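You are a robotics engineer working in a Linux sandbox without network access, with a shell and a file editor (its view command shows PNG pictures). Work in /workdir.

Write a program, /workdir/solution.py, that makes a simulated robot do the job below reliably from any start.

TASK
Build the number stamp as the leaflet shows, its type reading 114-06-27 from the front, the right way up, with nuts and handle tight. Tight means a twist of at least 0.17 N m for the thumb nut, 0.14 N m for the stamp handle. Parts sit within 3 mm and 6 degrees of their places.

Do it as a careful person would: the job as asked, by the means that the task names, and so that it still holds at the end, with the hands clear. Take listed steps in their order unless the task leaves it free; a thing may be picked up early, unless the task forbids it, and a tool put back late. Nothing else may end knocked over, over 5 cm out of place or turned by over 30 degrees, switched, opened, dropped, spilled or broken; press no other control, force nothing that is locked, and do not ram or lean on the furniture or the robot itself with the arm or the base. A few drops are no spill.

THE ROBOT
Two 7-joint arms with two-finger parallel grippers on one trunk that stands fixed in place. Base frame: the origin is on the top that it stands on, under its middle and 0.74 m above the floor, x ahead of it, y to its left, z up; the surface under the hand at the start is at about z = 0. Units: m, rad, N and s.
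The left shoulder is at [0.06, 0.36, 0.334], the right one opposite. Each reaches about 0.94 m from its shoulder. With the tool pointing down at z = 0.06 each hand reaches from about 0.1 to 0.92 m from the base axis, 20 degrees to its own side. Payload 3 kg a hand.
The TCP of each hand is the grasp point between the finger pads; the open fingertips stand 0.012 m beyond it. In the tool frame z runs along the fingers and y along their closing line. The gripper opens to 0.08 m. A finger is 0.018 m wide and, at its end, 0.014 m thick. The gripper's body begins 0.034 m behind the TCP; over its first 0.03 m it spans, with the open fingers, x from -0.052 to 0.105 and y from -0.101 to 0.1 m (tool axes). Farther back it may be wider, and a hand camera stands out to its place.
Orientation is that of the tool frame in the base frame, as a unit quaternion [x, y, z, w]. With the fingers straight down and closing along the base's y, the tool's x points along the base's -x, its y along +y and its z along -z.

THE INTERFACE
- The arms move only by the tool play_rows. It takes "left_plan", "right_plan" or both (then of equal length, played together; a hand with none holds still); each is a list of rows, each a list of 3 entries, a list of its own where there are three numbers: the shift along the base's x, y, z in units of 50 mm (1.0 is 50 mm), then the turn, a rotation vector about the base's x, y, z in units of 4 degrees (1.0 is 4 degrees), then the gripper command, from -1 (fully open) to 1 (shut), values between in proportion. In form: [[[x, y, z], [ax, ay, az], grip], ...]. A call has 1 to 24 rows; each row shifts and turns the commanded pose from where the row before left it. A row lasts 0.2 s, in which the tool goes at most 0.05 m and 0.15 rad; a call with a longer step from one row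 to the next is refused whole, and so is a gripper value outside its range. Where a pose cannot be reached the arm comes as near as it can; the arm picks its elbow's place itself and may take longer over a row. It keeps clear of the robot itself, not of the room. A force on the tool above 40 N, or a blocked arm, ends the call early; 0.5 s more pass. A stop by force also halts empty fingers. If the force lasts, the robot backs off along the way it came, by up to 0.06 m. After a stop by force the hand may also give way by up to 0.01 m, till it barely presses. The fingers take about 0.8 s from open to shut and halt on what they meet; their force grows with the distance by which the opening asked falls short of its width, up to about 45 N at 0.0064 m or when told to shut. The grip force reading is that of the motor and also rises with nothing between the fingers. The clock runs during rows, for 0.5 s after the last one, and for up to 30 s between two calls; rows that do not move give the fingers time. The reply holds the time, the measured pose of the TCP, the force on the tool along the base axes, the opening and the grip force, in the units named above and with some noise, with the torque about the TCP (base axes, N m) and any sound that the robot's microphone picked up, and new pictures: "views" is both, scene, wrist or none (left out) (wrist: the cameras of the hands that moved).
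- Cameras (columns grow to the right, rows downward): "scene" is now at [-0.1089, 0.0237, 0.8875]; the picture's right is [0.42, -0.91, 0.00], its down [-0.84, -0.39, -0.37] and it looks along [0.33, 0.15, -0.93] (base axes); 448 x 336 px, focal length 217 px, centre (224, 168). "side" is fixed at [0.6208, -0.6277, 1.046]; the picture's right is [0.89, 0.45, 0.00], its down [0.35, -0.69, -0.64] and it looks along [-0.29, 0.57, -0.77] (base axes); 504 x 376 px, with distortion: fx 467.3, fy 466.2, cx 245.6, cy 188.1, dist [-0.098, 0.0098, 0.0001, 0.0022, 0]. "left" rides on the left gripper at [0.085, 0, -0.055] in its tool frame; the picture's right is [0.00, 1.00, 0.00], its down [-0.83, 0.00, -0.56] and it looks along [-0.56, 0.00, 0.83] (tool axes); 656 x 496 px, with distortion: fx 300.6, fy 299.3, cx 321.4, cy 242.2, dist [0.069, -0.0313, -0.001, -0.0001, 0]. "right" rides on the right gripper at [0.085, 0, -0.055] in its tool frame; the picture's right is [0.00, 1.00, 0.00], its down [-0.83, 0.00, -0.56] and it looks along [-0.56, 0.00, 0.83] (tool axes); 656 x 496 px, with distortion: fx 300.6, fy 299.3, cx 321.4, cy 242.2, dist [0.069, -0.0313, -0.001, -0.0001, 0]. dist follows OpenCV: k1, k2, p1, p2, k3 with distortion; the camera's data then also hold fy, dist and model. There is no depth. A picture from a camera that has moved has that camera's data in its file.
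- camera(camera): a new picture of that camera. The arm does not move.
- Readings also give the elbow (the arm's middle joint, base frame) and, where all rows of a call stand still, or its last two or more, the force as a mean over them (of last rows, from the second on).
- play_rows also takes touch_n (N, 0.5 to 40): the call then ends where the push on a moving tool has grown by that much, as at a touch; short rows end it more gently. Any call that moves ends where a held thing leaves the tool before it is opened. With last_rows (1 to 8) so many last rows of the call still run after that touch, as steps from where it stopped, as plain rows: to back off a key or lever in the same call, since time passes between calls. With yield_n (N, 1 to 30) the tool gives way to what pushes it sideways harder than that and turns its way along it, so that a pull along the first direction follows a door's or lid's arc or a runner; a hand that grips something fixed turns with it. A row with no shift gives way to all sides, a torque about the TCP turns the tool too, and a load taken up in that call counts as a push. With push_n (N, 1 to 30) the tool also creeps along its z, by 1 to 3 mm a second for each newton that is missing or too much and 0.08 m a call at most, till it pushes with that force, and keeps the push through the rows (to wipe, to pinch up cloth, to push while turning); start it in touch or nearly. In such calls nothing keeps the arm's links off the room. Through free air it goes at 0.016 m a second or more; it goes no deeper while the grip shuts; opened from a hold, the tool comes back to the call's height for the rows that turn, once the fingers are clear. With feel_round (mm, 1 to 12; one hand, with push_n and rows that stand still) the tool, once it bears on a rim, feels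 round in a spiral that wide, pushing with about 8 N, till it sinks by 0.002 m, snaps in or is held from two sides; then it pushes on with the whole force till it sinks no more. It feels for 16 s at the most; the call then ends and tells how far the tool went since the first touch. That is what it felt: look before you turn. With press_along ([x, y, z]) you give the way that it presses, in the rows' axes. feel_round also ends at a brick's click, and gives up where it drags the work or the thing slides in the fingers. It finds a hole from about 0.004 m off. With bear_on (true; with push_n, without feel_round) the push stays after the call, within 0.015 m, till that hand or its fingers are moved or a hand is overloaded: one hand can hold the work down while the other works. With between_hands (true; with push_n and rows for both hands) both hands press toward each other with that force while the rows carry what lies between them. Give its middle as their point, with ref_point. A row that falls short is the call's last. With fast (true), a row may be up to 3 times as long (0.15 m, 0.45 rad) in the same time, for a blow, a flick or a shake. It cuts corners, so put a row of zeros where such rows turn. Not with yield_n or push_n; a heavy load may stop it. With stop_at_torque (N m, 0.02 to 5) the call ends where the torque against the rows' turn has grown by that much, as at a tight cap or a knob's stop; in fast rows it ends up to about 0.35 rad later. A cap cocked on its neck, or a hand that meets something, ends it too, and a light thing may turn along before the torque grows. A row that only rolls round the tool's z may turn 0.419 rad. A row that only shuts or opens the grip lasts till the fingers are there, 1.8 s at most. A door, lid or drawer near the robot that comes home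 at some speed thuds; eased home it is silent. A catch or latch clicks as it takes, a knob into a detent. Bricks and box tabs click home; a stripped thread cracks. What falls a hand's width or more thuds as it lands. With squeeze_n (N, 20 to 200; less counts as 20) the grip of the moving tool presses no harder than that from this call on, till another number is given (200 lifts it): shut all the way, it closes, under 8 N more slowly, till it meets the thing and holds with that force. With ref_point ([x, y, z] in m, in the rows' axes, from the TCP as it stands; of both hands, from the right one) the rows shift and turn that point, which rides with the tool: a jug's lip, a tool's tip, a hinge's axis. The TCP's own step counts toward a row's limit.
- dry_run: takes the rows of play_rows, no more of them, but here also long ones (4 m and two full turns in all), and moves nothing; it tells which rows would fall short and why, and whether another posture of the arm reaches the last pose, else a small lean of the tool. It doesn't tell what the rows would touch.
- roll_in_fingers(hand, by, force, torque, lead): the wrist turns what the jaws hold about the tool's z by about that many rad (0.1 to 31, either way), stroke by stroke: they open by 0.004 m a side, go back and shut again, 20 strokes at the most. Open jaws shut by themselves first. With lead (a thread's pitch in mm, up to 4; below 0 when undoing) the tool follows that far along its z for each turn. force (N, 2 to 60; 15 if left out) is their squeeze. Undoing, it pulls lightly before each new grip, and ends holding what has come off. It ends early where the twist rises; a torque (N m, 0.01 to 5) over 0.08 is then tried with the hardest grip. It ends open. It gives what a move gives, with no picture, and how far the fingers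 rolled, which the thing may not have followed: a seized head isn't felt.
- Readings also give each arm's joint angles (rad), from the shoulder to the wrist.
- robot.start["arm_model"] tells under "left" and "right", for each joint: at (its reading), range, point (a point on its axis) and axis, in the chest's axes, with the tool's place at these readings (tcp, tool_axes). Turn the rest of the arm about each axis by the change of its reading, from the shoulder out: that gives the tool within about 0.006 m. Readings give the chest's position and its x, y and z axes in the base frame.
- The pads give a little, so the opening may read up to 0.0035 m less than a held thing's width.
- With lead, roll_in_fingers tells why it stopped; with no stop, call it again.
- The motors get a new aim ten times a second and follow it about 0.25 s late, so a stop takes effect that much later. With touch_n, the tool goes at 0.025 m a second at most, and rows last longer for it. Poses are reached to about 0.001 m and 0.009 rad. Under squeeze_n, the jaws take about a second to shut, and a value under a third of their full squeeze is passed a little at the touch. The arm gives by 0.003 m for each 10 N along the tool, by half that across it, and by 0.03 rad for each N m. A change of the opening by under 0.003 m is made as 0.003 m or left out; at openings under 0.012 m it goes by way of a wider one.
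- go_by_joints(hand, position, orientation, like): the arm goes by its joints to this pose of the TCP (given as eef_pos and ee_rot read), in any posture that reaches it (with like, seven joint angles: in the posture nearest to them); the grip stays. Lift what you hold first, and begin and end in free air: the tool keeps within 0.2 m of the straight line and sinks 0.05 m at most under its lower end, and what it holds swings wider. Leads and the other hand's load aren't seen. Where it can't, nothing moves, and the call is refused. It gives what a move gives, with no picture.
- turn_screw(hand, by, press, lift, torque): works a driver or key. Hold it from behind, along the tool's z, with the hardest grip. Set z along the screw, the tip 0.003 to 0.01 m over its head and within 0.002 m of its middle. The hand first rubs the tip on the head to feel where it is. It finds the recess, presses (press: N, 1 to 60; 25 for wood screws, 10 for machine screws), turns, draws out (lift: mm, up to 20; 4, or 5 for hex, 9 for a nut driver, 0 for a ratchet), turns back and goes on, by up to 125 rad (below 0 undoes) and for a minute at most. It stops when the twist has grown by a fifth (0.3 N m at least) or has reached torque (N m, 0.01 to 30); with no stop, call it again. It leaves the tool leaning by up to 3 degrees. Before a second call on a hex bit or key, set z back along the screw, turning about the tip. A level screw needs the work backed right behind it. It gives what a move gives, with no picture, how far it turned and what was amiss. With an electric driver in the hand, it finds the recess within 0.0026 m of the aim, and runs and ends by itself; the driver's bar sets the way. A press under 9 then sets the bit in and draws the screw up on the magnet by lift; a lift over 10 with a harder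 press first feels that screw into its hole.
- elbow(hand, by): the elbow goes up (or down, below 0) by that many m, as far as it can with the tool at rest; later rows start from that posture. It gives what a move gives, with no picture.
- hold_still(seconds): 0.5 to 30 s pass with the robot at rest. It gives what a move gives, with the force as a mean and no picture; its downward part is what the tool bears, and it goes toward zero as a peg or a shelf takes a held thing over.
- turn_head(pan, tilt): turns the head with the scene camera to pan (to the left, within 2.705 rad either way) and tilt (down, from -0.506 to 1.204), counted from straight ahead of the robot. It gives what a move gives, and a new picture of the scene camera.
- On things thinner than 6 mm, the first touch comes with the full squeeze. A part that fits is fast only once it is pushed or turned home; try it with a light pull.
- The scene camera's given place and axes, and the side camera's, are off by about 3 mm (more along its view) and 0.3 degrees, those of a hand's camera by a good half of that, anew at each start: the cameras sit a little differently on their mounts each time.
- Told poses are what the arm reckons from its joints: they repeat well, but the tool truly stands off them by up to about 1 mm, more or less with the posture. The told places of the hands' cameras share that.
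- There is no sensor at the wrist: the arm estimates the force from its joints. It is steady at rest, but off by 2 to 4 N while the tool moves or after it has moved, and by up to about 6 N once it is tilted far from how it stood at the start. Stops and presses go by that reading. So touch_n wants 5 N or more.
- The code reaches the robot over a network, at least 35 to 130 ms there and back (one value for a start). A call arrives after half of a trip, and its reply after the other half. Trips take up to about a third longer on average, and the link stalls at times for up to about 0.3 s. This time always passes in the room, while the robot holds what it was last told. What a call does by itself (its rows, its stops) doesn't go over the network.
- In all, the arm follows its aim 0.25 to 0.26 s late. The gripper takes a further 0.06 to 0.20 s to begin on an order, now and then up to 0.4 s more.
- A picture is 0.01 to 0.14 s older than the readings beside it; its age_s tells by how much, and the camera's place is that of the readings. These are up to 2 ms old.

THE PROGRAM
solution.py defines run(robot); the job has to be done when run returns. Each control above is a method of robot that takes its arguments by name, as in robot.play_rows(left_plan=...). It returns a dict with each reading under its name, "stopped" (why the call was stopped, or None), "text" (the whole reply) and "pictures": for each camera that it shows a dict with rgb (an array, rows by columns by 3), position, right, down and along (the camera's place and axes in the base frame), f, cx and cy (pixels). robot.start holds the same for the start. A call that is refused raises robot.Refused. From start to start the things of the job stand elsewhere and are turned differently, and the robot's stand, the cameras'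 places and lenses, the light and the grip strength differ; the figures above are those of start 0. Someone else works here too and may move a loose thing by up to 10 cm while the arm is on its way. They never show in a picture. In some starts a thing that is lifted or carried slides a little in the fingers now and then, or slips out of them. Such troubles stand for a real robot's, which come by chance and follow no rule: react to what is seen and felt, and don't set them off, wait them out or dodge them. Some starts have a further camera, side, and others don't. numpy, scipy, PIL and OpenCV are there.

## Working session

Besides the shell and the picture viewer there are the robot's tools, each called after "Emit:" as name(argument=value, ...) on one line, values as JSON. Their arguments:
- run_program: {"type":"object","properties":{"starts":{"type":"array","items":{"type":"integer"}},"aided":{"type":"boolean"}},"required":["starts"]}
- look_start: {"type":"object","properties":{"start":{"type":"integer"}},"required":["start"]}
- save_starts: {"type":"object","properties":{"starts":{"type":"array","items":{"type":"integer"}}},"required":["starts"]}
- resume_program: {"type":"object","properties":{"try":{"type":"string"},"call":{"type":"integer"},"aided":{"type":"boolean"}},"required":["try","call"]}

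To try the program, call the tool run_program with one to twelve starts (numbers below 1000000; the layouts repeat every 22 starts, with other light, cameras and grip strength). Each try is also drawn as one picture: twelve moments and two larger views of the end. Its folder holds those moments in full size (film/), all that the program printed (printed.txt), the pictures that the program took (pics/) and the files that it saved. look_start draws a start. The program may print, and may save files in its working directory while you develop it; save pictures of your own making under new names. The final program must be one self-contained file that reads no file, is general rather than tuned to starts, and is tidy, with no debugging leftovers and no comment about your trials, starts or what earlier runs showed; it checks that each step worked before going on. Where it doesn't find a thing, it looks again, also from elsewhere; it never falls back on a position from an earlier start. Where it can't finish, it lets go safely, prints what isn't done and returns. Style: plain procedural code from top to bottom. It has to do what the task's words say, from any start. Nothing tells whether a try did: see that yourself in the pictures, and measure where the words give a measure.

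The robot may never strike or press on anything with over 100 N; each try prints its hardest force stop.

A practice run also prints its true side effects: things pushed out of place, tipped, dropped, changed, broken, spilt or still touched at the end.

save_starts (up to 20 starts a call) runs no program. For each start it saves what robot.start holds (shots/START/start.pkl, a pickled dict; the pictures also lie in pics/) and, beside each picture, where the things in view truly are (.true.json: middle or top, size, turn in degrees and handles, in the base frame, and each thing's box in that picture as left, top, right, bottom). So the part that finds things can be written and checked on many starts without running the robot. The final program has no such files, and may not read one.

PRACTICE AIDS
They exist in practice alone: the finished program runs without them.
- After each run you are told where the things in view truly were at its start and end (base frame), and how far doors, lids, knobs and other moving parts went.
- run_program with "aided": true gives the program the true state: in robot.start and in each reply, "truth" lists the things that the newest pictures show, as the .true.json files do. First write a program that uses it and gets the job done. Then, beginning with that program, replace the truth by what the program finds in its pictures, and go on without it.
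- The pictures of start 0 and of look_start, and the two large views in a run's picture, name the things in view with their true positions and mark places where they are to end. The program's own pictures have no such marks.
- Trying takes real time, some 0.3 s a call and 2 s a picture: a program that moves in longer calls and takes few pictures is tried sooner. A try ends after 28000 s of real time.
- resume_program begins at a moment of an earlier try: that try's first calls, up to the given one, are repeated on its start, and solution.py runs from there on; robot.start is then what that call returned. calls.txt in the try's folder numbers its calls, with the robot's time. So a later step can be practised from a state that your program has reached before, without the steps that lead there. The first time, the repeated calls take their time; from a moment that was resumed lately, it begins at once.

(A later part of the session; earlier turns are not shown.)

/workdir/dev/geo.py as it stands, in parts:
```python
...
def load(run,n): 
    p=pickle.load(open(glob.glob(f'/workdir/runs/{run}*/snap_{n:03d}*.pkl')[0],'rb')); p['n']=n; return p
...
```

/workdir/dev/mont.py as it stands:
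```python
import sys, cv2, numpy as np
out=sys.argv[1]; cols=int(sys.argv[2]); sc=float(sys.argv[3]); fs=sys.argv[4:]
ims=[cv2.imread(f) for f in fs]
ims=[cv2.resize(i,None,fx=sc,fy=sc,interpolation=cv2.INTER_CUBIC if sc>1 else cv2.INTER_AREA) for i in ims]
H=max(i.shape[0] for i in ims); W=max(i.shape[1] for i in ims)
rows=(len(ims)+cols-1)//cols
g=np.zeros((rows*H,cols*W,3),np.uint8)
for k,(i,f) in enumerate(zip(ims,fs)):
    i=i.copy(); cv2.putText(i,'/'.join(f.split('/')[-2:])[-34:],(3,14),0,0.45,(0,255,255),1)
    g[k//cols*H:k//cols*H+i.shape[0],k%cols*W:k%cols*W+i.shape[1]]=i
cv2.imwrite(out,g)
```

Emit:
run_program(starts=[12,13,14,15,16,17,18,19,20,21], aided=true)

```text
start 12: the program ran to its end; ended at 90 s after 56 calls; force stops 0; side effects: none; picture: runs/010_start12/film.png
truly, at the start (base frame, m): stamp frame middle [0.119, -0.09, 0.023], turned 92.0 degrees; number type middle [0.334, 0.402, 0.023], turned -93.0 degrees; number type middle [0.387, 0.353, 0.023], turned -93.0 degrees; number type middle [0.273, 0.314, 0.023], turned -93.0 degrees; dash type middle [0.393, 0.445, 0.023], turned -93.0 degrees; number type middle [0.281, 0.452, 0.023], turned -93.0 degrees; number type middle [0.329, 0.311, 0.023], turned -93.0 degrees; dash type middle [0.276, 0.36, 0.023], turned -93.0 degrees; number type middle [0.39, 0.399, 0.023], turned -93.0 degrees; number type middle [0.337, 0.448, 0.023], turned -93.0 degrees; stamp cover middle [0.432, -0.295, 0.008], turned -86.0 degrees; thumb nut middle [0.32, 0.021, 0.008], turned -85.0 degrees; thumb nut middle [0.337, -0.088, 0.008], turned 146.0 degrees; stamp handle middle [0.302, -0.343, 0.018], turned 105.0 degrees; stamp leaflet middle [0.552, 0.147, 0.133], turned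 -91.0 degrees; spare type middle [0.331, 0.357, 0.023], turned -93.0 degrees
truly, at the end (base frame, m): stamp frame middle [0.119, -0.09, 0.023], turned 92.0 degrees; number type middle [0.334, 0.402, 0.023], turned -93.0 degrees; number type middle [0.387, 0.353, 0.023], turned -93.0 degrees; number type middle [0.273, 0.314, 0.023], turned -93.0 degrees; dash type middle [0.393, 0.445, 0.023], turned -93.0 degrees; number type middle [0.281, 0.452, 0.023], turned -93.0 degrees; number type middle [0.329, 0.311, 0.023], turned -93.0 degrees; dash type middle [0.276, 0.36, 0.023], turned -93.0 degrees; number type middle [0.39, 0.399, 0.023], turned -93.0 degrees; number type middle [0.337, 0.448, 0.023], turned -93.0 degrees; stamp cover middle [0.432, -0.295, 0.008], turned -86.0 degrees; thumb nut middle [0.32, 0.021, 0.008], turned -85.0 degrees; thumb nut middle [0.337, -0.088, 0.008], turned 146.0 degrees; stamp handle middle [0.302, -0.343, 0.018], turned 105.0 degrees; cover rest middle [0.29, -0.19, 0.006], turned -90.0 degrees; stamp leaflet middle [0.552, 0.147, 0.133], turned -91.0 degrees

start 13: the program ran to its end; ended at 85 s after 52 calls; force stops 0; side effects: none; picture: runs/010_start13/film.png
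truly, at the start (base frame, m): stamp frame middle [0.32, -0.519, 0.023], turned -179.0 degrees; number type middle [0.347, 0.094, 0.023], turned -71.0 degrees; number type middle [0.415, 0.068, 0.023], turned -71.0 degrees; number type middle [0.323, -0.011, 0.023], turned -71.0 degrees; dash type middle [0.385, 0.155, 0.023], turned -71.0 degrees; number type middle [0.279, 0.119, 0.023], turned -71.0 degrees; number type middle [0.376, 0.007, 0.023], turned -71.0 degrees; dash type middle [0.309, 0.032, 0.023], turned -71.0 degrees; number type middle [0.4, 0.112, 0.023], turned -71.0 degrees; number type middle [0.332, 0.137, 0.023], turned -71.0 degrees; stamp cover middle [0.43, -0.313, 0.008], turned -97.0 degrees; thumb nut middle [0.298, -0.251, 0.008], turned 76.0 degrees; thumb nut middle [0.366, -0.272, 0.008], turned -54.0 degrees; stamp handle middle [0.36, -0.394, 0.018], turned -62.0 degrees; spare type middle [0.429, 0.025, 0.023], turned -71.0 degrees; spare type middle [0.362, 0.05, 0.023], turned -71.0 degrees
truly, at the end (base frame, m): stamp frame middle [0.32, -0.519, 0.023], turned -179.0 degrees; number type middle [0.347, 0.094, 0.023], turned -71.0 degrees; number type middle [0.415, 0.068, 0.023], turned -71.0 degrees; number type middle [0.323, -0.011, 0.023], turned -71.0 degrees; dash type middle [0.385, 0.155, 0.023], turned -71.0 degrees; number type middle [0.279, 0.119, 0.023], turned -71.0 degrees; number type middle [0.376, 0.007, 0.023], turned -71.0 degrees; dash type middle [0.309, 0.032, 0.023], turned -71.0 degrees; number type middle [0.4, 0.112, 0.023], turned -71.0 degrees; number type middle [0.332, 0.137, 0.023], turned -71.0 degrees; stamp cover middle [0.43, -0.313, 0.008], turned -97.0 degrees; thumb nut middle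 [0.298, -0.251, 0.008], turned 76.0 degrees; thumb nut middle [0.366, -0.272, 0.008], turned -54.0 degrees; stamp handle middle [0.36, -0.394, 0.018], turned -62.0 degrees; cover rest middle [0.29, -0.39, 0.006], turned -90.0 degrees; stamp leaflet middle [0.581, -0.206, 0.133], turned -92.0 degrees

start 14: the program ran to its end; ended at 102 s after 62 calls; force stops 0; side effects: none; picture: runs/010_start14/film.png
truly, at the start (base frame, m): stamp frame middle [0.132, -0.158, 0.023], turned 134.0 degrees; number type middle [0.306, 0.417, 0.023], turned -68.0 degrees; number type middle [0.375, 0.395, 0.023], turned -68.0 degrees; number type middle [0.288, 0.311, 0.023], turned -68.0 degrees; dash type middle [0.341, 0.48, 0.023], turned -68.0 degrees; number type middle [0.236, 0.439, 0.023], turned -68.0 degrees; number type middle [0.34, 0.331, 0.023], turned -68.0 degrees; dash type middle [0.271, 0.353, 0.023], turned -68.0 degrees; number type middle [0.358, 0.437, 0.023], turned -68.0 degrees; number type middle [0.289, 0.459, 0.023], turned -68.0 degrees; stamp cover middle [0.304, -0.132, 0.02], turned -89.0 degrees; thumb nut middle [0.4, 0.029, 0.008], turned 36.0 degrees; thumb nut middle [0.409, -0.023, 0.008], turned 1.0 degrees; stamp handle middle [0.461, -0.142, 0.018], turned -128.0 degrees; stamp leaflet middle [0.589, 0.162, 0.133], turned -93.0 degrees; spare type middle [0.323, 0.374, 0.023], turned -68.0 degrees
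truly, at the end (base frame, m): stamp frame middle [0.132, -0.158, 0.023], turned 134.0 degrees; number type middle [0.306, 0.417, 0.023], turned -68.0 degrees; number type middle [0.375, 0.395, 0.023], turned -68.0 degrees; number type middle [0.288, 0.311, 0.023], turned -68.0 degrees; dash type middle [0.341, 0.48, 0.023], turned -68.0 degrees; number type middle [0.34, 0.331, 0.023], turned -68.0 degrees; dash type middle [0.271, 0.353, 0.023], turned -68.0 degrees; number type middle [0.358, 0.437, 0.023], turned -68.0 degrees; number type middle [0.289, 0.459, 0.023], turned -68.0 degrees; stamp cover middle [0.304, -0.132, 0.02], turned -89.0 degrees; thumb nut middle [0.4, 0.029, 0.008], turned 36.0 degrees; thumb nut middle [0.409, -0.023, 0.008], turned 1.0 degrees; stamp handle middle [0.461, -0.142, 0.018], turned -128.0 degrees; cover rest middle [0.304, -0.132, 0.006], turned -89.0 degrees; stamp leaflet middle [0.589, 0.162, 0.133], turned -93.0 degrees; spare type middle [0.392, 0.352, 0.023], turned -68.0 degrees

start 15: the program ran to its end; ended at 88 s after 56 calls; force stops 0; side effects: none; picture: runs/010_start15/film.png
truly, at the start (base frame, m): stamp frame middle [0.485, -0.458, 0.023], turned 70.0 degrees; number type middle [0.353, 0.191, 0.023], turned -107.0 degrees; number type middle [0.394, 0.131, 0.023], turned -107.0 degrees; number type middle [0.273, 0.119, 0.023], turned -107.0 degrees; dash type middle [0.42, 0.219, 0.023], turned -107.0 degrees; number type middle [0.313, 0.251, 0.023], turned -107.0 degrees; number type middle [0.327, 0.103, 0.023], turned -107.0 degrees; dash type middle [0.286, 0.163, 0.023], turned -107.0 degrees; number type middle [0.407, 0.175, 0.023], turned -107.0 degrees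; number type middle [0.366, 0.235, 0.023], turned -107.0 degrees; stamp cover middle [0.226, -0.204, 0.012], turned 177.0 degrees; thumb nut middle [0.442, -0.14, 0.008], turned 116.0 degrees; thumb nut middle [0.359, -0.321, 0.008], turned -99.0 degrees; stamp handle middle [0.343, -0.462, 0.018], turned -154.0 degrees; stamp leaflet middle [0.591, 0.019, 0.133], turned -88.0 degrees; spare type middle [0.381, 0.087, 0.023], turned -107.0 degrees
truly, at the end (base frame, m): stamp frame middle [0.485, -0.458, 0.023], turned 70.0 degrees; number type middle [0.353, 0.191, 0.023], turned -107.0 degrees; number type middle [0.394, 0.131, 0.023], turned -107.0 degrees; number type middle [0.273, 0.119, 0.023], turned -107.0 degrees; dash type middle [0.42, 0.219, 0.023], turned -107.0 degrees; number type middle [0.313, 0.251, 0.023], turned -107.0 degrees; number type middle [0.327, 0.103, 0.023], turned -107.0 degrees; dash type middle [0.286, 0.163, 0.023], turned -107.0 degrees; number type middle [0.407, 0.175, 0.023], turned -107.0 degrees; number type middle [0.366, 0.235, 0.023], turned -107.0 degrees; stamp cover middle [0.226, -0.204, 0.012], turned 177.0 degrees; thumb nut middle [0.442, -0.14, 0.008], turned 116.0 degrees; thumb nut middle [0.359, -0.321, 0.008], turned -99.0 degrees; stamp handle middle [0.343, -0.462, 0.018], turned -154.0 degrees; cover rest middle [0.29, -0.34, 0.006], turned -90.0 degrees; stamp leaflet middle [0.591, 0.019, 0.133], turned -88.0 degrees

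start 16: the program ran to its end; ended at 83 s after 48 calls; force stops 0; side effects: none; picture: runs/010_start16/film.png
truly, at the start (base frame, m): stamp frame middle [0.035, -0.154, 0.023], turned 171.0 degrees; number type middle [0.294, 0.246, 0.023], turned -70.0 degrees; number type middle [0.362, 0.221, 0.023], turned -70.0 degrees; number type middle [0.272, 0.14, 0.023], turned -70.0 degrees; dash type middle [0.331, 0.308, 0.023], turned -70.0 degrees; number type middle [0.225, 0.27, 0.023], turned -70.0 degrees; number type middle [0.325, 0.159, 0.023], turned -70.0 degrees; dash type middle [0.257, 0.183, 0.023], turned -70.0 degrees; number type middle [0.346, 0.265, 0.023], turned -70.0 degrees; number type middle [0.278, 0.289, 0.023], turned -70.0 degrees; stamp cover middle [0.344, -0.023, 0.008], turned -85.0 degrees; thumb nut middle [0.271, -0.118, 0.008], turned -105.0 degrees; thumb nut middle [0.309, -0.236, 0.008], turned -77.0 degrees; stamp handle middle [0.281, -0.382, 0.018], turned 1.0 degrees; stamp leaflet middle [0.534, 0.027, 0.133], turned -92.0 degrees; spare type middle [0.378, 0.178, 0.023], turned -70.0 degrees
truly, at the end (base frame, m): stamp frame middle [0.035, -0.154, 0.023], turned 171.0 degrees; number type middle [0.294, 0.246, 0.023], turned -70.0 degrees; number type middle [0.362, 0.221, 0.023], turned -70.0 degrees; number type middle [0.272, 0.14, 0.023], turned -70.0 degrees; dash type middle [0.331, 0.308, 0.023], turned -70.0 degrees; number type middle [0.225, 0.27, 0.023], turned -70.0 degrees; number type middle [0.325, 0.159, 0.023], turned -70.0 degrees; dash type middle [0.257, 0.183, 0.023], turned -70.0 degrees; number type middle [0.346, 0.265, 0.023], turned -70.0 degrees; number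 type middle [0.278, 0.289, 0.023], turned -70.0 degrees; stamp cover middle [0.344, -0.023, 0.008], turned -85.0 degrees; thumb nut middle [0.271, -0.118, 0.008], turned -105.0 degrees; thumb nut middle [0.309, -0.236, 0.008], turned -77.0 degrees; stamp handle middle [0.281, -0.382, 0.018], turned 1.0 degrees; cover rest middle [0.24, -0.24, 0.006], turned -90.0 degrees; stamp leaflet middle [0.534, 0.027, 0.133], turned -92.0 degrees

start 17: the program ran to its end; ended at 99 s after 56 calls; force stops 0; side effects: none; picture: runs/010_start17/film.png
truly, at the start (base frame, m): stamp frame middle [0.378, -0.035, 0.023], turned 116.0 degrees; number type middle [0.257, 0.336, 0.023], turned -97.0 degrees; number type middle [0.307, 0.284, 0.023], turned -97.0 degrees; number type middle [0.19, 0.252, 0.023], turned -97.0 degrees; dash type middle [0.318, 0.375, 0.023], turned -97.0 degrees; number type middle [0.207, 0.389, 0.023], turned -97.0 degrees; number type middle [0.246, 0.245, 0.023], turned -97.0 degrees; dash type middle [0.196, 0.297, 0.023], turned -97.0 degrees; number type middle [0.312, 0.329, 0.023], turned -97.0 degrees; number type middle [0.262, 0.382, 0.023], turned -97.0 degrees; stamp cover middle [0.183, -0.179, 0.015], turned -99.0 degrees; thumb nut middle [0.431, -0.19, 0.008], turned -76.0 degrees; thumb nut middle [0.402, -0.241, 0.008], turned -108.0 degrees; stamp handle middle [0.411, -0.322, 0.018], turned -147.0 degrees; stamp leaflet middle [0.594, 0.058, 0.133], turned -87.0 degrees; spare type middle [0.301, 0.238, 0.023], turned -97.0 degrees
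truly, at the end (base frame, m): stamp frame middle [0.378, -0.035, 0.023], turned 116.0 degrees; number type middle [0.257, 0.336, 0.023], turned -97.0 degrees; number type middle [0.307, 0.284, 0.023], turned -97.0 degrees; number type middle [0.19, 0.252, 0.023], turned -97.0 degrees; dash type middle [0.318, 0.375, 0.023], turned -97.0 degrees; number type middle [0.207, 0.389, 0.023], turned -97.0 degrees; number type middle [0.246, 0.245, 0.023], turned -97.0 degrees; dash type middle [0.196, 0.297, 0.023], turned -97.0 degrees; number type middle [0.312, 0.329, 0.023], turned -97.0 degrees; number type middle [0.262, 0.382, 0.023], turned -97.0 degrees; stamp cover middle [0.183, -0.179, 0.015], turned -99.0 degrees; thumb nut middle [0.431, -0.19, 0.008], turned -76.0 degrees; thumb nut middle [0.402, -0.241, 0.008], turned -108.0 degrees; stamp handle middle [0.411, -0.322, 0.018], turned -147.0 degrees; spare type middle [0.251, 0.291, 0.023], turned -97.0 degrees; spare type middle [0.201, 0.343, 0.023], turned -97.0 degrees

start 18: the program ran to its end; ended at 87 s after 54 calls; force stops 0; side effects: none; picture: runs/010_start18/film.png
truly, at the start (base frame, m): stamp frame middle [0.208, -0.19, 0.023], turned -90.0 degrees; number type middle [0.299, 0.402, 0.023], turned -104.0 degrees; number type middle [0.341, 0.344, 0.023], turned -104.0 degrees; number type middle [0.221, 0.327, 0.023], turned -104.0 degrees; dash type middle [0.364, 0.433, 0.023], turned -104.0 degrees; number type middle [0.256, 0.461, 0.023], turned -104.0 degrees; number type middle [0.276, 0.313, 0.023], turned -104.0 degrees; dash type middle [0.233, 0.372, 0.023], turned -104.0 degrees; number type middle [0.353, 0.388, 0.023], turned -104.0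 degrees; number type middle [0.31, 0.447, 0.023], turned -104.0 degrees; stamp cover middle [0.133, -0.086, 0.008], turned -100.0 degrees; thumb nut middle [0.334, -0.012, 0.008], turned -61.0 degrees; thumb nut middle [0.424, -0.036, 0.008], turned -67.0 degrees; stamp handle middle [0.231, -0.381, 0.018], turned -145.0 degrees; stamp leaflet middle [0.581, 0.164, 0.133], turned -84.0 degrees; spare type middle [0.244, 0.416, 0.023], turned -104.0 degrees
truly, at the end (base frame, m): stamp frame middle [0.208, -0.19, 0.023], turned -90.0 degrees; number type middle [0.299, 0.402, 0.023], turned -104.0 degrees; number type middle [0.341, 0.344, 0.023], turned -104.0 degrees; number type middle [0.221, 0.327, 0.023], turned -104.0 degrees; dash type middle [0.364, 0.433, 0.023], turned -104.0 degrees; number type middle [0.256, 0.461, 0.023], turned -104.0 degrees; number type middle [0.276, 0.313, 0.023], turned -104.0 degrees; dash type middle [0.233, 0.372, 0.023], turned -104.0 degrees; number type middle [0.353, 0.388, 0.023], turned -104.0 degrees; number type middle [0.31, 0.447, 0.023], turned -104.0 degrees; stamp cover middle [0.133, -0.086, 0.008], turned -100.0 degrees; thumb nut middle [0.334, -0.012, 0.008], turned -61.0 degrees; thumb nut middle [0.424, -0.036, 0.008], turned -67.0 degrees; stamp handle middle [0.231, -0.381, 0.018], turned -145.0 degrees; cover rest middle [0.29, -0.19, 0.006], turned -90.0 degrees; spare type middle [0.33, 0.299, 0.023], turned -104.0 degrees

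start 19: the program ran to its end; ended at 92 s after 50 calls; force stops 0; side effects: none; picture: runs/010_start19/film.png
truly, at the start (base frame, m): stamp frame middle [0.132, -0.176, 0.023], turned 95.0 degrees; number type middle [0.267, 0.316, 0.023], turned -103.0 degrees; number type middle [0.311, 0.259, 0.023], turned -103.0 degrees; number type middle [0.191, 0.239, 0.023], turned -103.0 degrees; dash type middle [0.332, 0.348, 0.023], turned -103.0 degrees; number type middle [0.223, 0.374, 0.023], turned -103.0 degrees; number type middle [0.246, 0.227, 0.023], turned -103.0 degrees; dash type middle [0.202, 0.284, 0.023], turned -103.0 degrees; number type middle [0.321, 0.304, 0.023], turned -103.0 degrees; number type middle [0.277, 0.361, 0.023], turned -103.0 degrees; stamp cover middle [0.233, -0.267, 0.02], turned 83.0 degrees; thumb nut middle [0.43, -0.15, 0.008], turned 138.0 degrees; thumb nut middle [0.327, -0.177, 0.008], turned 130.0 degrees; stamp handle middle [0.446, -0.232, 0.018], turned -31.0 degrees; stamp leaflet middle [0.586, -0.111, 0.133], turned -92.0 degrees; type rack middle [0.262, 0.294, 0.008], turned -103.0 degrees
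truly, at the end (base frame, m): stamp frame middle [0.132, -0.176, 0.023], turned 95.0 degrees; number type middle [0.267, 0.316, 0.023], turned -103.0 degrees; number type middle [0.311, 0.259, 0.023], turned -103.0 degrees; number type middle [0.191, 0.239, 0.023], turned -103.0 degrees; dash type middle [0.332, 0.348, 0.023], turned -103.0 degrees; number type middle [0.223, 0.374, 0.023], turned -103.0 degrees; number type middle [0.246, 0.227, 0.023], turned -103.0 degrees; dash type middle [0.202, 0.284, 0.023], turned -103.0 degrees; number type middle [0.321, 0.304, 0.023], turned -103.0 degrees; number type middle [0.277, 0.361, 0.023], turned -103.0 degrees; stamp cover middle [0.233, -0.267, 0.02], turned 83.0 degrees; thumb nut middle [0.43, -0.15, 0.008], turned 138.0 degrees; thumb nut middle [0.327, -0.177, 0.008], turned 130.0 degrees; stamp handle middle [0.446, -0.232, 0.018], turned -31.0 degrees; cover rest middle [0.245, -0.221, 0.006], turned -91.0 degrees; stamp leaflet middle [0.586, -0.111, 0.133], turned -92.0 degrees

start 20: the program ran to its end; ended at 85 s after 57 calls; force stops 0; side effects: none; picture: runs/010_start20/film.png
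truly, at the start (base frame, m): stamp frame middle [0.133, -0.09, 0.023], turned -111.0 degrees; number type middle [0.338, 0.383, 0.023], turned -57.0 degrees; number type middle [0.41, 0.375, 0.023], turned -57.0 degrees; number type middle [0.34, 0.276, 0.023], turned -57.0 degrees; dash type middle [0.36, 0.452, 0.023], turned -57.0 degrees; number type middle [0.266, 0.392, 0.023], turned -57.0 degrees; number type middle [0.387, 0.306, 0.023], turned -57.0 degrees; dash type middle [0.315, 0.314, 0.023], turned -57.0 degrees; number type middle [0.385, 0.413, 0.023], turned -57.0 degrees; number type middle [0.313, 0.422, 0.023], turned -57.0 degrees; stamp cover middle [0.46, -0.259, 0.008], turned 105.0 degrees; thumb nut middle [0.292, 0.07, 0.008], turned -46.0 degrees; thumb nut middle [0.294, -0.003, 0.008], turned 130.0 degrees; stamp handle middle [0.369, -0.133, 0.018], turned -91.0 degrees; stamp leaflet middle [0.588, 0.142, 0.133], turned -92.0 degrees; spare type middle [0.362, 0.345, 0.023], turned -57.0 degrees
truly, at the end (base frame, m): stamp frame middle [0.133, -0.09, 0.023], turned -111.0 degrees; number type middle [0.338, 0.383, 0.023], turned -57.0 degrees; number type middle [0.41, 0.375, 0.023], turned -57.0 degrees; number type middle [0.34, 0.276, 0.023], turned -57.0 degrees; dash type middle [0.36, 0.452, 0.023], turned -57.0 degrees; number type middle [0.266, 0.392, 0.023], turned -57.0 degrees; number type middle [0.387, 0.306, 0.023], turned -57.0 degrees; dash type middle [0.315, 0.314, 0.023], turned -57.0 degrees; number type middle [0.385, 0.413, 0.023], turned -57.0 degrees; number type middle [0.313, 0.422, 0.023], turned -57.0 degrees; stamp cover middle [0.46, -0.259, 0.008], turned 105.0 degrees; thumb nut middle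 [0.292, 0.07, 0.008], turned -46.0 degrees; thumb nut middle [0.294, -0.003, 0.008], turned 130.0 degrees; stamp handle middle [0.369, -0.133, 0.018], turned -91.0 degrees; spare type middle [0.362, 0.345, 0.023], turned -57.0 degrees; type rack middle [0.35, 0.364, 0.008], turned -57.0 degrees

start 21: the program ran to its end; ended at 79 s after 52 calls; force stops 5, the hardest at 152 N; side effects: none; picture: runs/010_start21/film.png
truly, at the start (base frame, m): stamp frame middle [0.055, -0.168, 0.023], turned 144.0 degrees; number type middle [0.268, 0.325, 0.023], turned -114.0 degrees; number type middle [0.301, 0.26, 0.023], turned -114.0 degrees; number type middle [0.18, 0.263, 0.023], turned -114.0 degrees; dash type middle [0.338, 0.344, 0.023], turned -114.0 degrees; number type middle [0.235, 0.389, 0.023], turned -114.0 degrees; number type middle [0.231, 0.24, 0.023], turned -114.0 degrees; dash type middle [0.198, 0.305, 0.023], turned -114.0 degrees; number type middle [0.319, 0.302, 0.023], turned -114.0 degrees; number type middle [0.287, 0.367, 0.023], turned -114.0 degrees; stamp cover middle [0.257, -0.319, 0.02], turned -99.0 degrees; thumb nut middle [0.219, -0.132, 0.008], turned -164.0 degrees; thumb nut middle [0.279, -0.113, 0.008], turned 166.0 degrees; stamp handle middle [0.334, -0.182, 0.018], turned -4.0 degrees; stamp leaflet middle [0.482, -0.051, 0.133], turned -95.0 degrees; spare type middle [0.217, 0.347, 0.023], turned -114.0 degrees
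truly, at the end (base frame, m): stamp frame middle [0.055, -0.168, 0.023], turned 144.0 degrees; number type middle [0.268, 0.325, 0.023], turned -114.0 degrees; number type middle [0.301, 0.26, 0.023], turned -114.0 degrees; number type middle [0.18, 0.263, 0.023], turned -114.0 degrees; dash type middle [0.338, 0.344, 0.023], turned -114.0 degrees; number type middle [0.235, 0.389, 0.023], turned -114.0 degrees; number type middle [0.231, 0.24, 0.023], turned -114.0 degrees; dash type middle [0.198, 0.305, 0.023], turned -114.0 degrees; number type middle [0.319, 0.302, 0.023], turned -114.0 degrees; number type middle [0.287, 0.367, 0.023], turned -114.0 degrees; stamp cover middle [0.257, -0.319, 0.02], turned -99.0 degrees; thumb nut middle [0.219, -0.132, 0.008], turned -164.0 degrees; thumb nut middle [0.279, -0.113, 0.008], turned 166.0 degrees; stamp handle middle [0.334, -0.182, 0.018], turned -4.0 degrees; cover rest middle [0.249, -0.275, 0.006], turned -85.0 degrees; stamp leaflet middle [0.482, -0.051, 0.133], turned -95.0 degrees
```

```bash
cd /workdir/runs; cat 010_start21/trace.txt | cut -c1-250 | head -12; echo; cat 010*/trace.txt | grep refused | sed 's/.*\] //' | sort | uniq -c | cut -c1-220; sed -n 30,52p 010_start21/calls.txt | cut -c1-200
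```

```text
failed right framehover
failed right coverhover
failed right handlehover
refused left [-0.3  -0.26 -0.04  2.62  0.13  1.06 -2.77] [ 2.    0.25 -2.01  2.81 -2.65 -0.49 -2.46] [403. 460. 226.] [268. 325. 138.] it found no way there; nothing moved
refused left [-0.3  -0.37 -0.04  2.54  0.12  1.24 -2.74] [ 1.87  0.37 -1.94  2.84 -2.44 -0.55 -2.71] [402. 460. 285.] [268. 325. 138.] it found no way there; nothing moved
refused left [-0.3  -0.37 -0.04  2.54  0.12  1.24 -2.74] [ 2.    0.25 -2.01  2.81 -2.65 -0.49 -2.46] [402. 460. 285.] [268. 325. 138.] it found no way there; nothing moved
failed left typehover

      5 it found no way there; nothing moved
30 37.0 s go_by_joints
31 37.1 s camera
32 38.9 s go_by_joints
33 39.0 s camera
34 49.4 s go_by_joints
35 49.5 s camera
36 52.8 s go_by_joints
37 55.2 s go_by_joints
38 56.6 s go_by_joints
39 56.7 s camera
40 64.0 s go_by_joints
41 68.1 s go_by_joints
42 68.2 s camera
43 69.9 s go_by_joints
44 75.0 s go_by_joints
45 76.6 s go_by_joints
46 77.9 s go_by_joints
47 78.0 s camera
48 79.1 s go_by_joints
49 79.2 s camera
```

View /workdir/runs/010_start21/film.png

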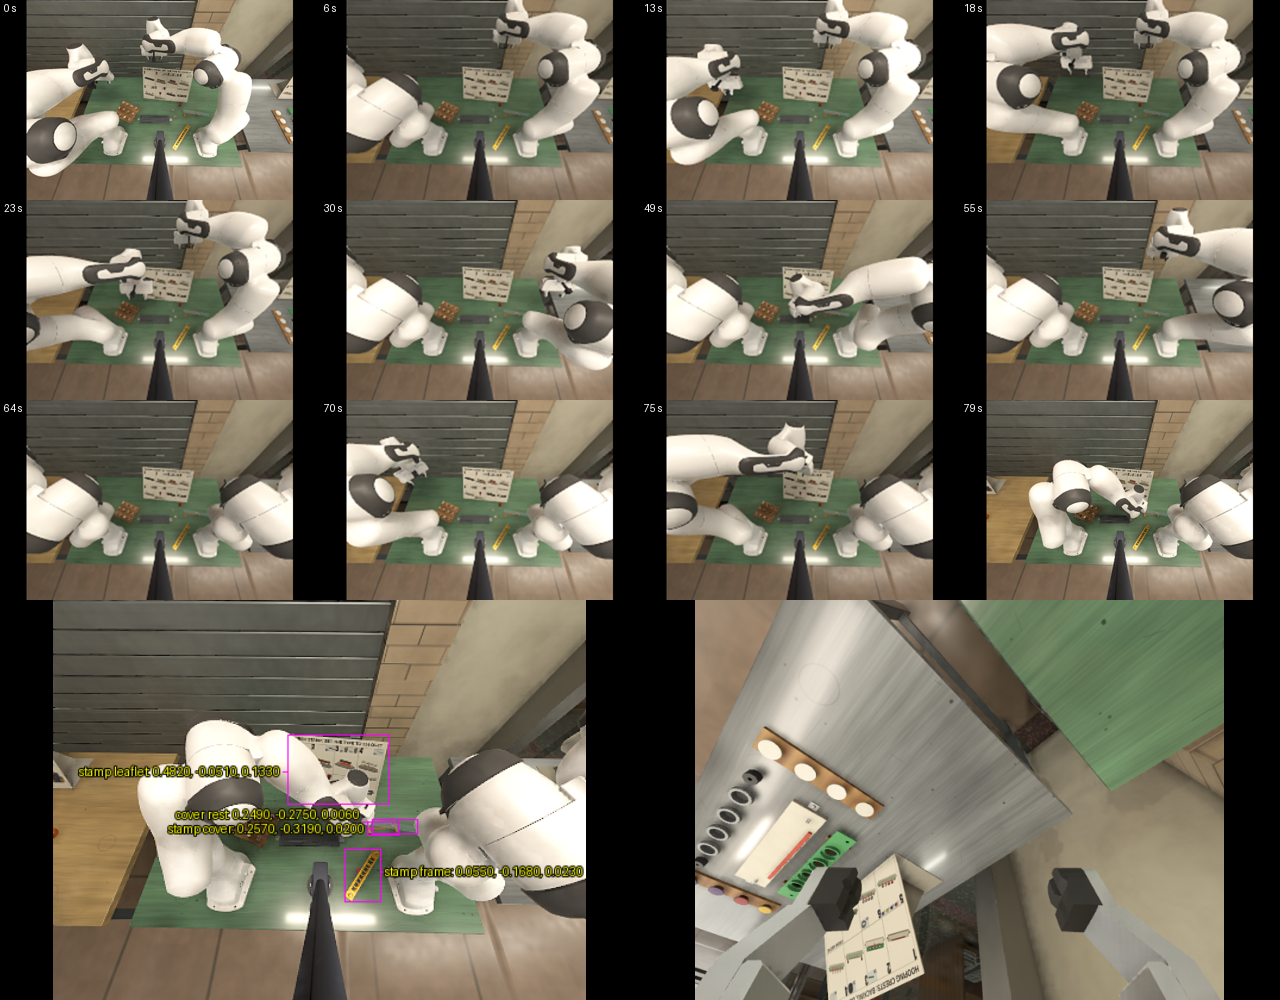

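```bash
cd /workdir/runs; sed -n 1,29p 010_start21/calls.txt | cut -c1-220; python3 - <<'E'
import pickle,glob,numpy as np
s=pickle.load(open('../shots/21/start.pkl','rb')); print(s['right_eef_pos'],s['right_joint angles'],s['left_eef_pos'])
for f in sorted(glob.glob('010_start21/snap*.pkl'))[:8]:
    p=pickle.load(open(f,'rb')); print(f[17:],p['hand'],p['q']['right'].round(2))
E
cat 010*/trace.txt | grep -v refused | sort | uniq -c;  cat 010*/trace.txt | grep refused | head -2 | cut -c1-200
```

```text
1 1.2 s play_rows
2 2.4 s play_rows
3 4.7 s go_by_joints
4 6.3 s go_by_joints
5 7.4 s go_by_joints
6 9.4 s go_by_joints
7 9.5 s camera
8 11.1 s play_rows
9 11.2 s camera
10 12.7 s play_rows
11 12.7 s camera
12 14.4 s play_rows
13 15.4 s go_by_joints
14 17.0 s go_by_joints
15 17.1 s camera
16 18.2 s go_by_joints
17 20.1 s go_by_joints
18 20.2 s camera
19 21.3 s go_by_joints
20 23.2 s go_by_joints
21 23.3 s camera
22 26.9 s go_by_joints
23 29.5 s go_by_joints
24 29.6 s camera
25 31.0 s play_rows
26 31.1 s camera
27 32.6 s play_rows
28 32.6 s camera
29 34.7 s play_rows
[0.6194, 0.0541, 0.2999] [0.567, 0.49, 0.089, 1.466, -0.045, 1.189, 0.663] [0.3737, 0.4242, 0.2926]
001_survey.pkl left [ 0.23  0.23  0.06  1.65 -0.04  1.29  0.45]
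002_jaws.pkl left [ 0.23  0.23  0.06  1.65 -0.04  1.29  0.45]
003_jaws.pkl left [ 0.23  0.23  0.06  1.65 -0.04  1.29  0.45]
004_survey.pkl left [ 0.23  0.23  0.06  1.64 -0.05  1.31  0.42]
005_survey.pkl left [ 0.23  0.23  0.06  1.64 -0.06  1.32  0.38]
006_survey.pkl left [ 0.23  0.23  0.06  1.63 -0.07  1.33  0.36]
007_survey.pkl right [-0.33 -0.57 -0.02  2.66 -0.2   1.62 -0.3 ]
008_jaws.pkl right [-0.33 -0.57 -0.02  2.66 -0.2   1.62 -0.3 ]
      1 failed left coverhover
      1 failed left nuthover
      5 failed left typehover
      2 failed right coverhover
      2 failed right framehover
      4 failed right handlehover
      2 failed right nuthover
      2 failed right rackhover
      2 no view coverhover
refused left [-0.86 -0.19  0.86  2.83 -2.82 -0.46 -2.  ] [ 1.03  0.17 -1.13  2.86 -2.5  -0.26 -2.42] [256. 336. 138.] [257. 336.  78.] it found no way there; nothing moved
refused left [ 0.32 -0.12 -0.02  2.46 -0.03  1.1  -3.21] [ 1.92  0.36 -1.94  2.84 -2.45 -0.55 -2.46] [444. 243. 226.] [267. 316. 138.] it found no way there; nothing moved
```

```bash
cd /workdir; python3 dev/mont.py /tmp/m.png 2 1.6 shots/21/pics/000_side.png shots/21/pics/000_right.png shots/21/pics/000_scene.png runs/010_start21/pics/004_left.png 2>/dev/null || python3 dev/mont.py /tmp/m.png 2 1.4 shots/21/pics/000_side.png shots/21/pics/000_right.png shots/21/pics/000_scene.png shots/21/pics/000_left.png
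```

```text
(no output)
```

View /tmp/m.png

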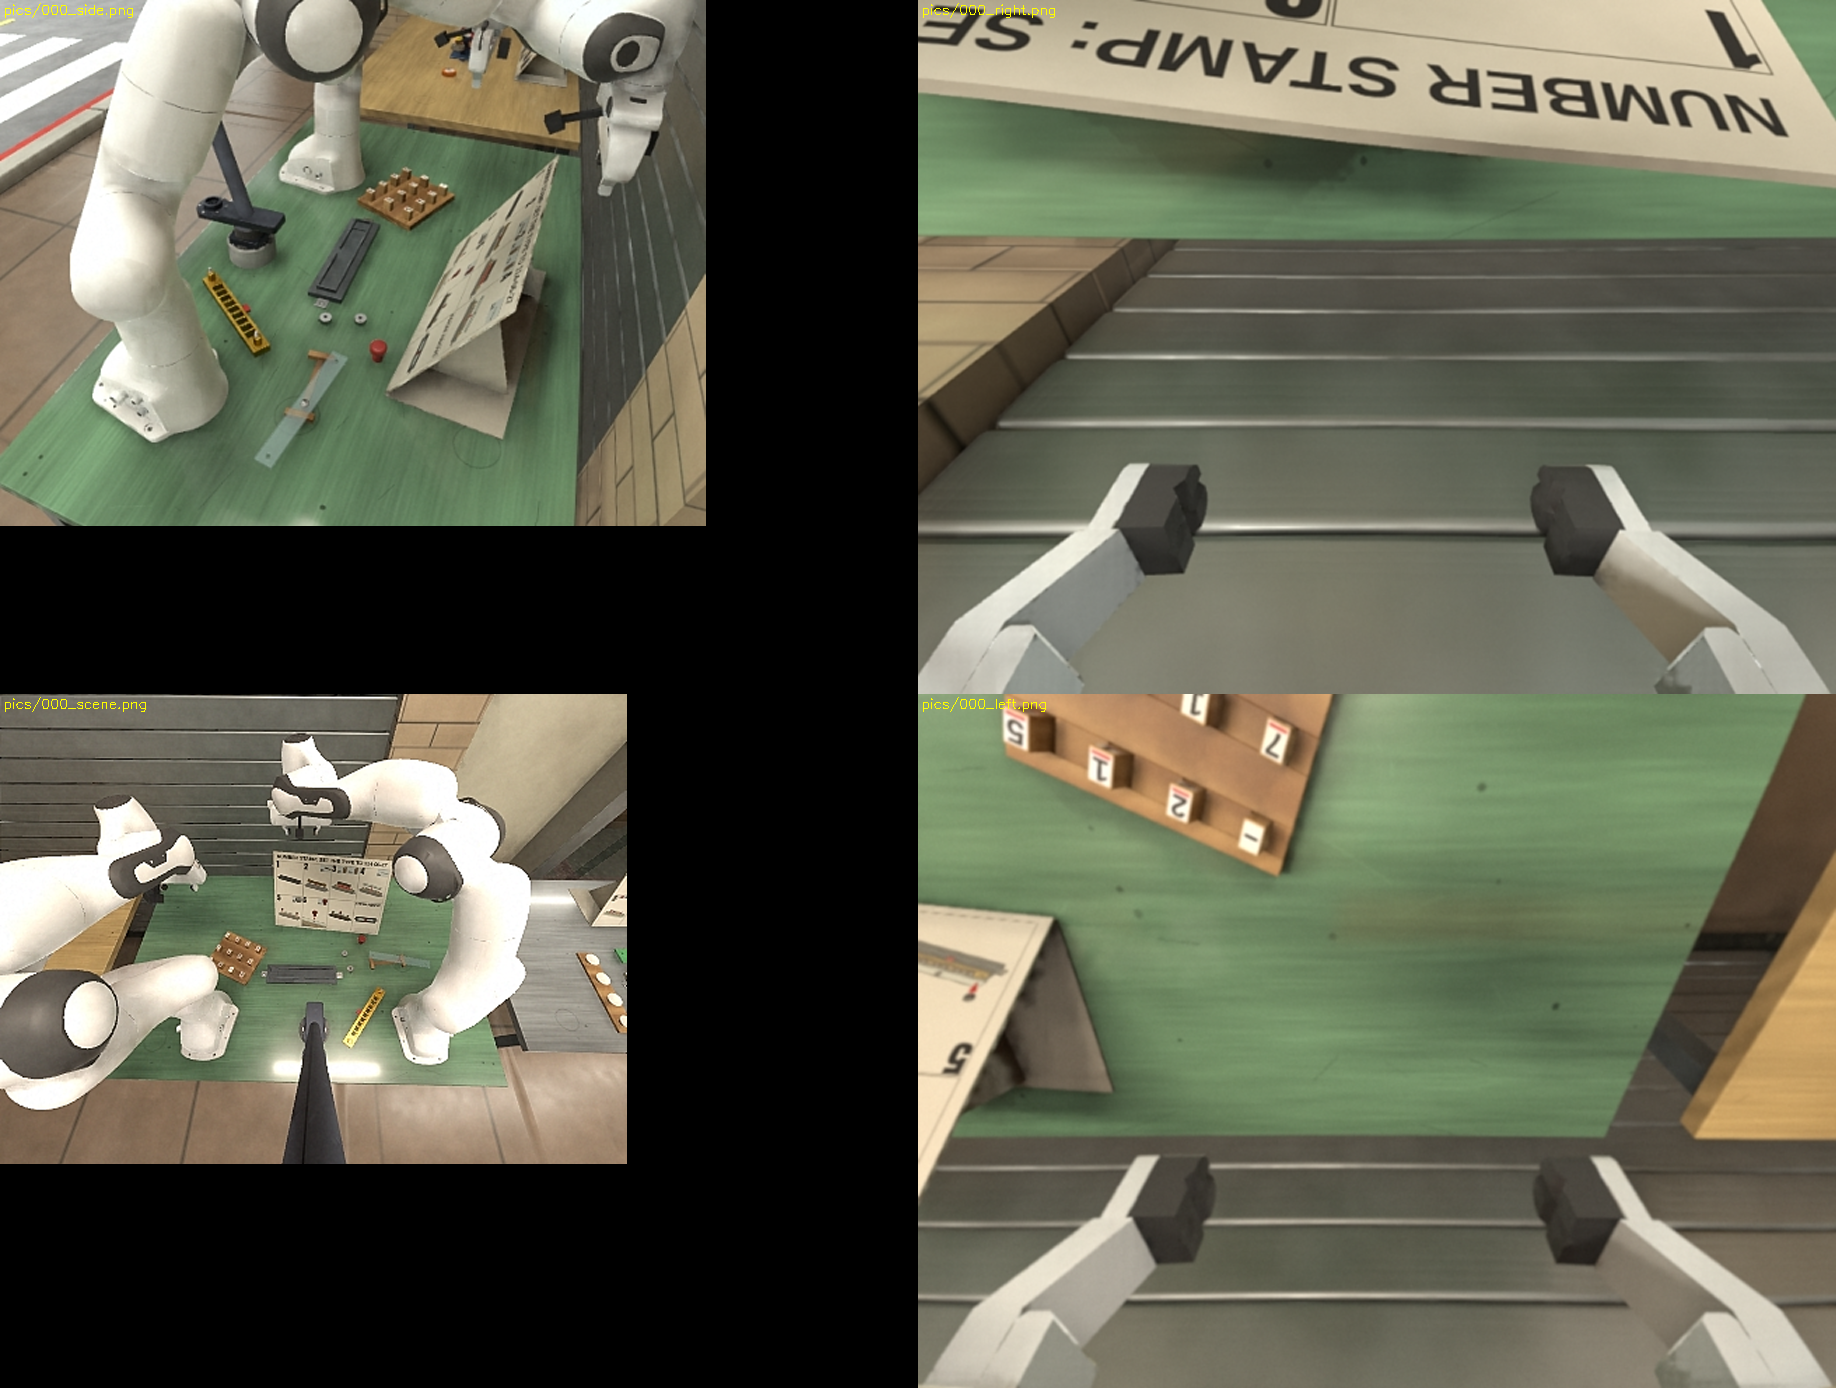

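```bash
cd /workdir/dev; python3 - <<'E'
import pickle,glob,cv2,numpy as np
ims=[]
for n in (7,8,9):
    p=pickle.load(open(glob.glob(f'../runs/009_start10/snap_{n:03d}*.pkl')[0],'rb')); print(p['opening'])
    x0={7:85,8:160,9:195}[n]
    im=cv2.resize(p['rgb'][320:470,x0:x0+125],None,fx=5,fy=5,interpolation=cv2.INTER_CUBIC)
    im=(255*(im/255.)**0.7).astype(np.uint8)
    for u in range(x0+(-x0)%20,x0+125,20): cv2.line(im,((u-x0)*5+2,0),((u-x0)*5+2,12),(255,0,0)); cv2.putText(im,str(u),((u-x0)*5-8,26),0,0.45,(255,255,0))
    for v in range(320,470,20): cv2.line(im,(0,(v-320)*5+2),(12,(v-320)*5+2),(255,0,0)); cv2.putText(im,str(v),(14,(v-320)*5+6),0,0.45,(255,255,0))
    ims.append(im)
cv2.imwrite('/tmp/m.png',np.hstack(ims)[...,::-1])
E
```

```text
80.0
46.0
16.0
```

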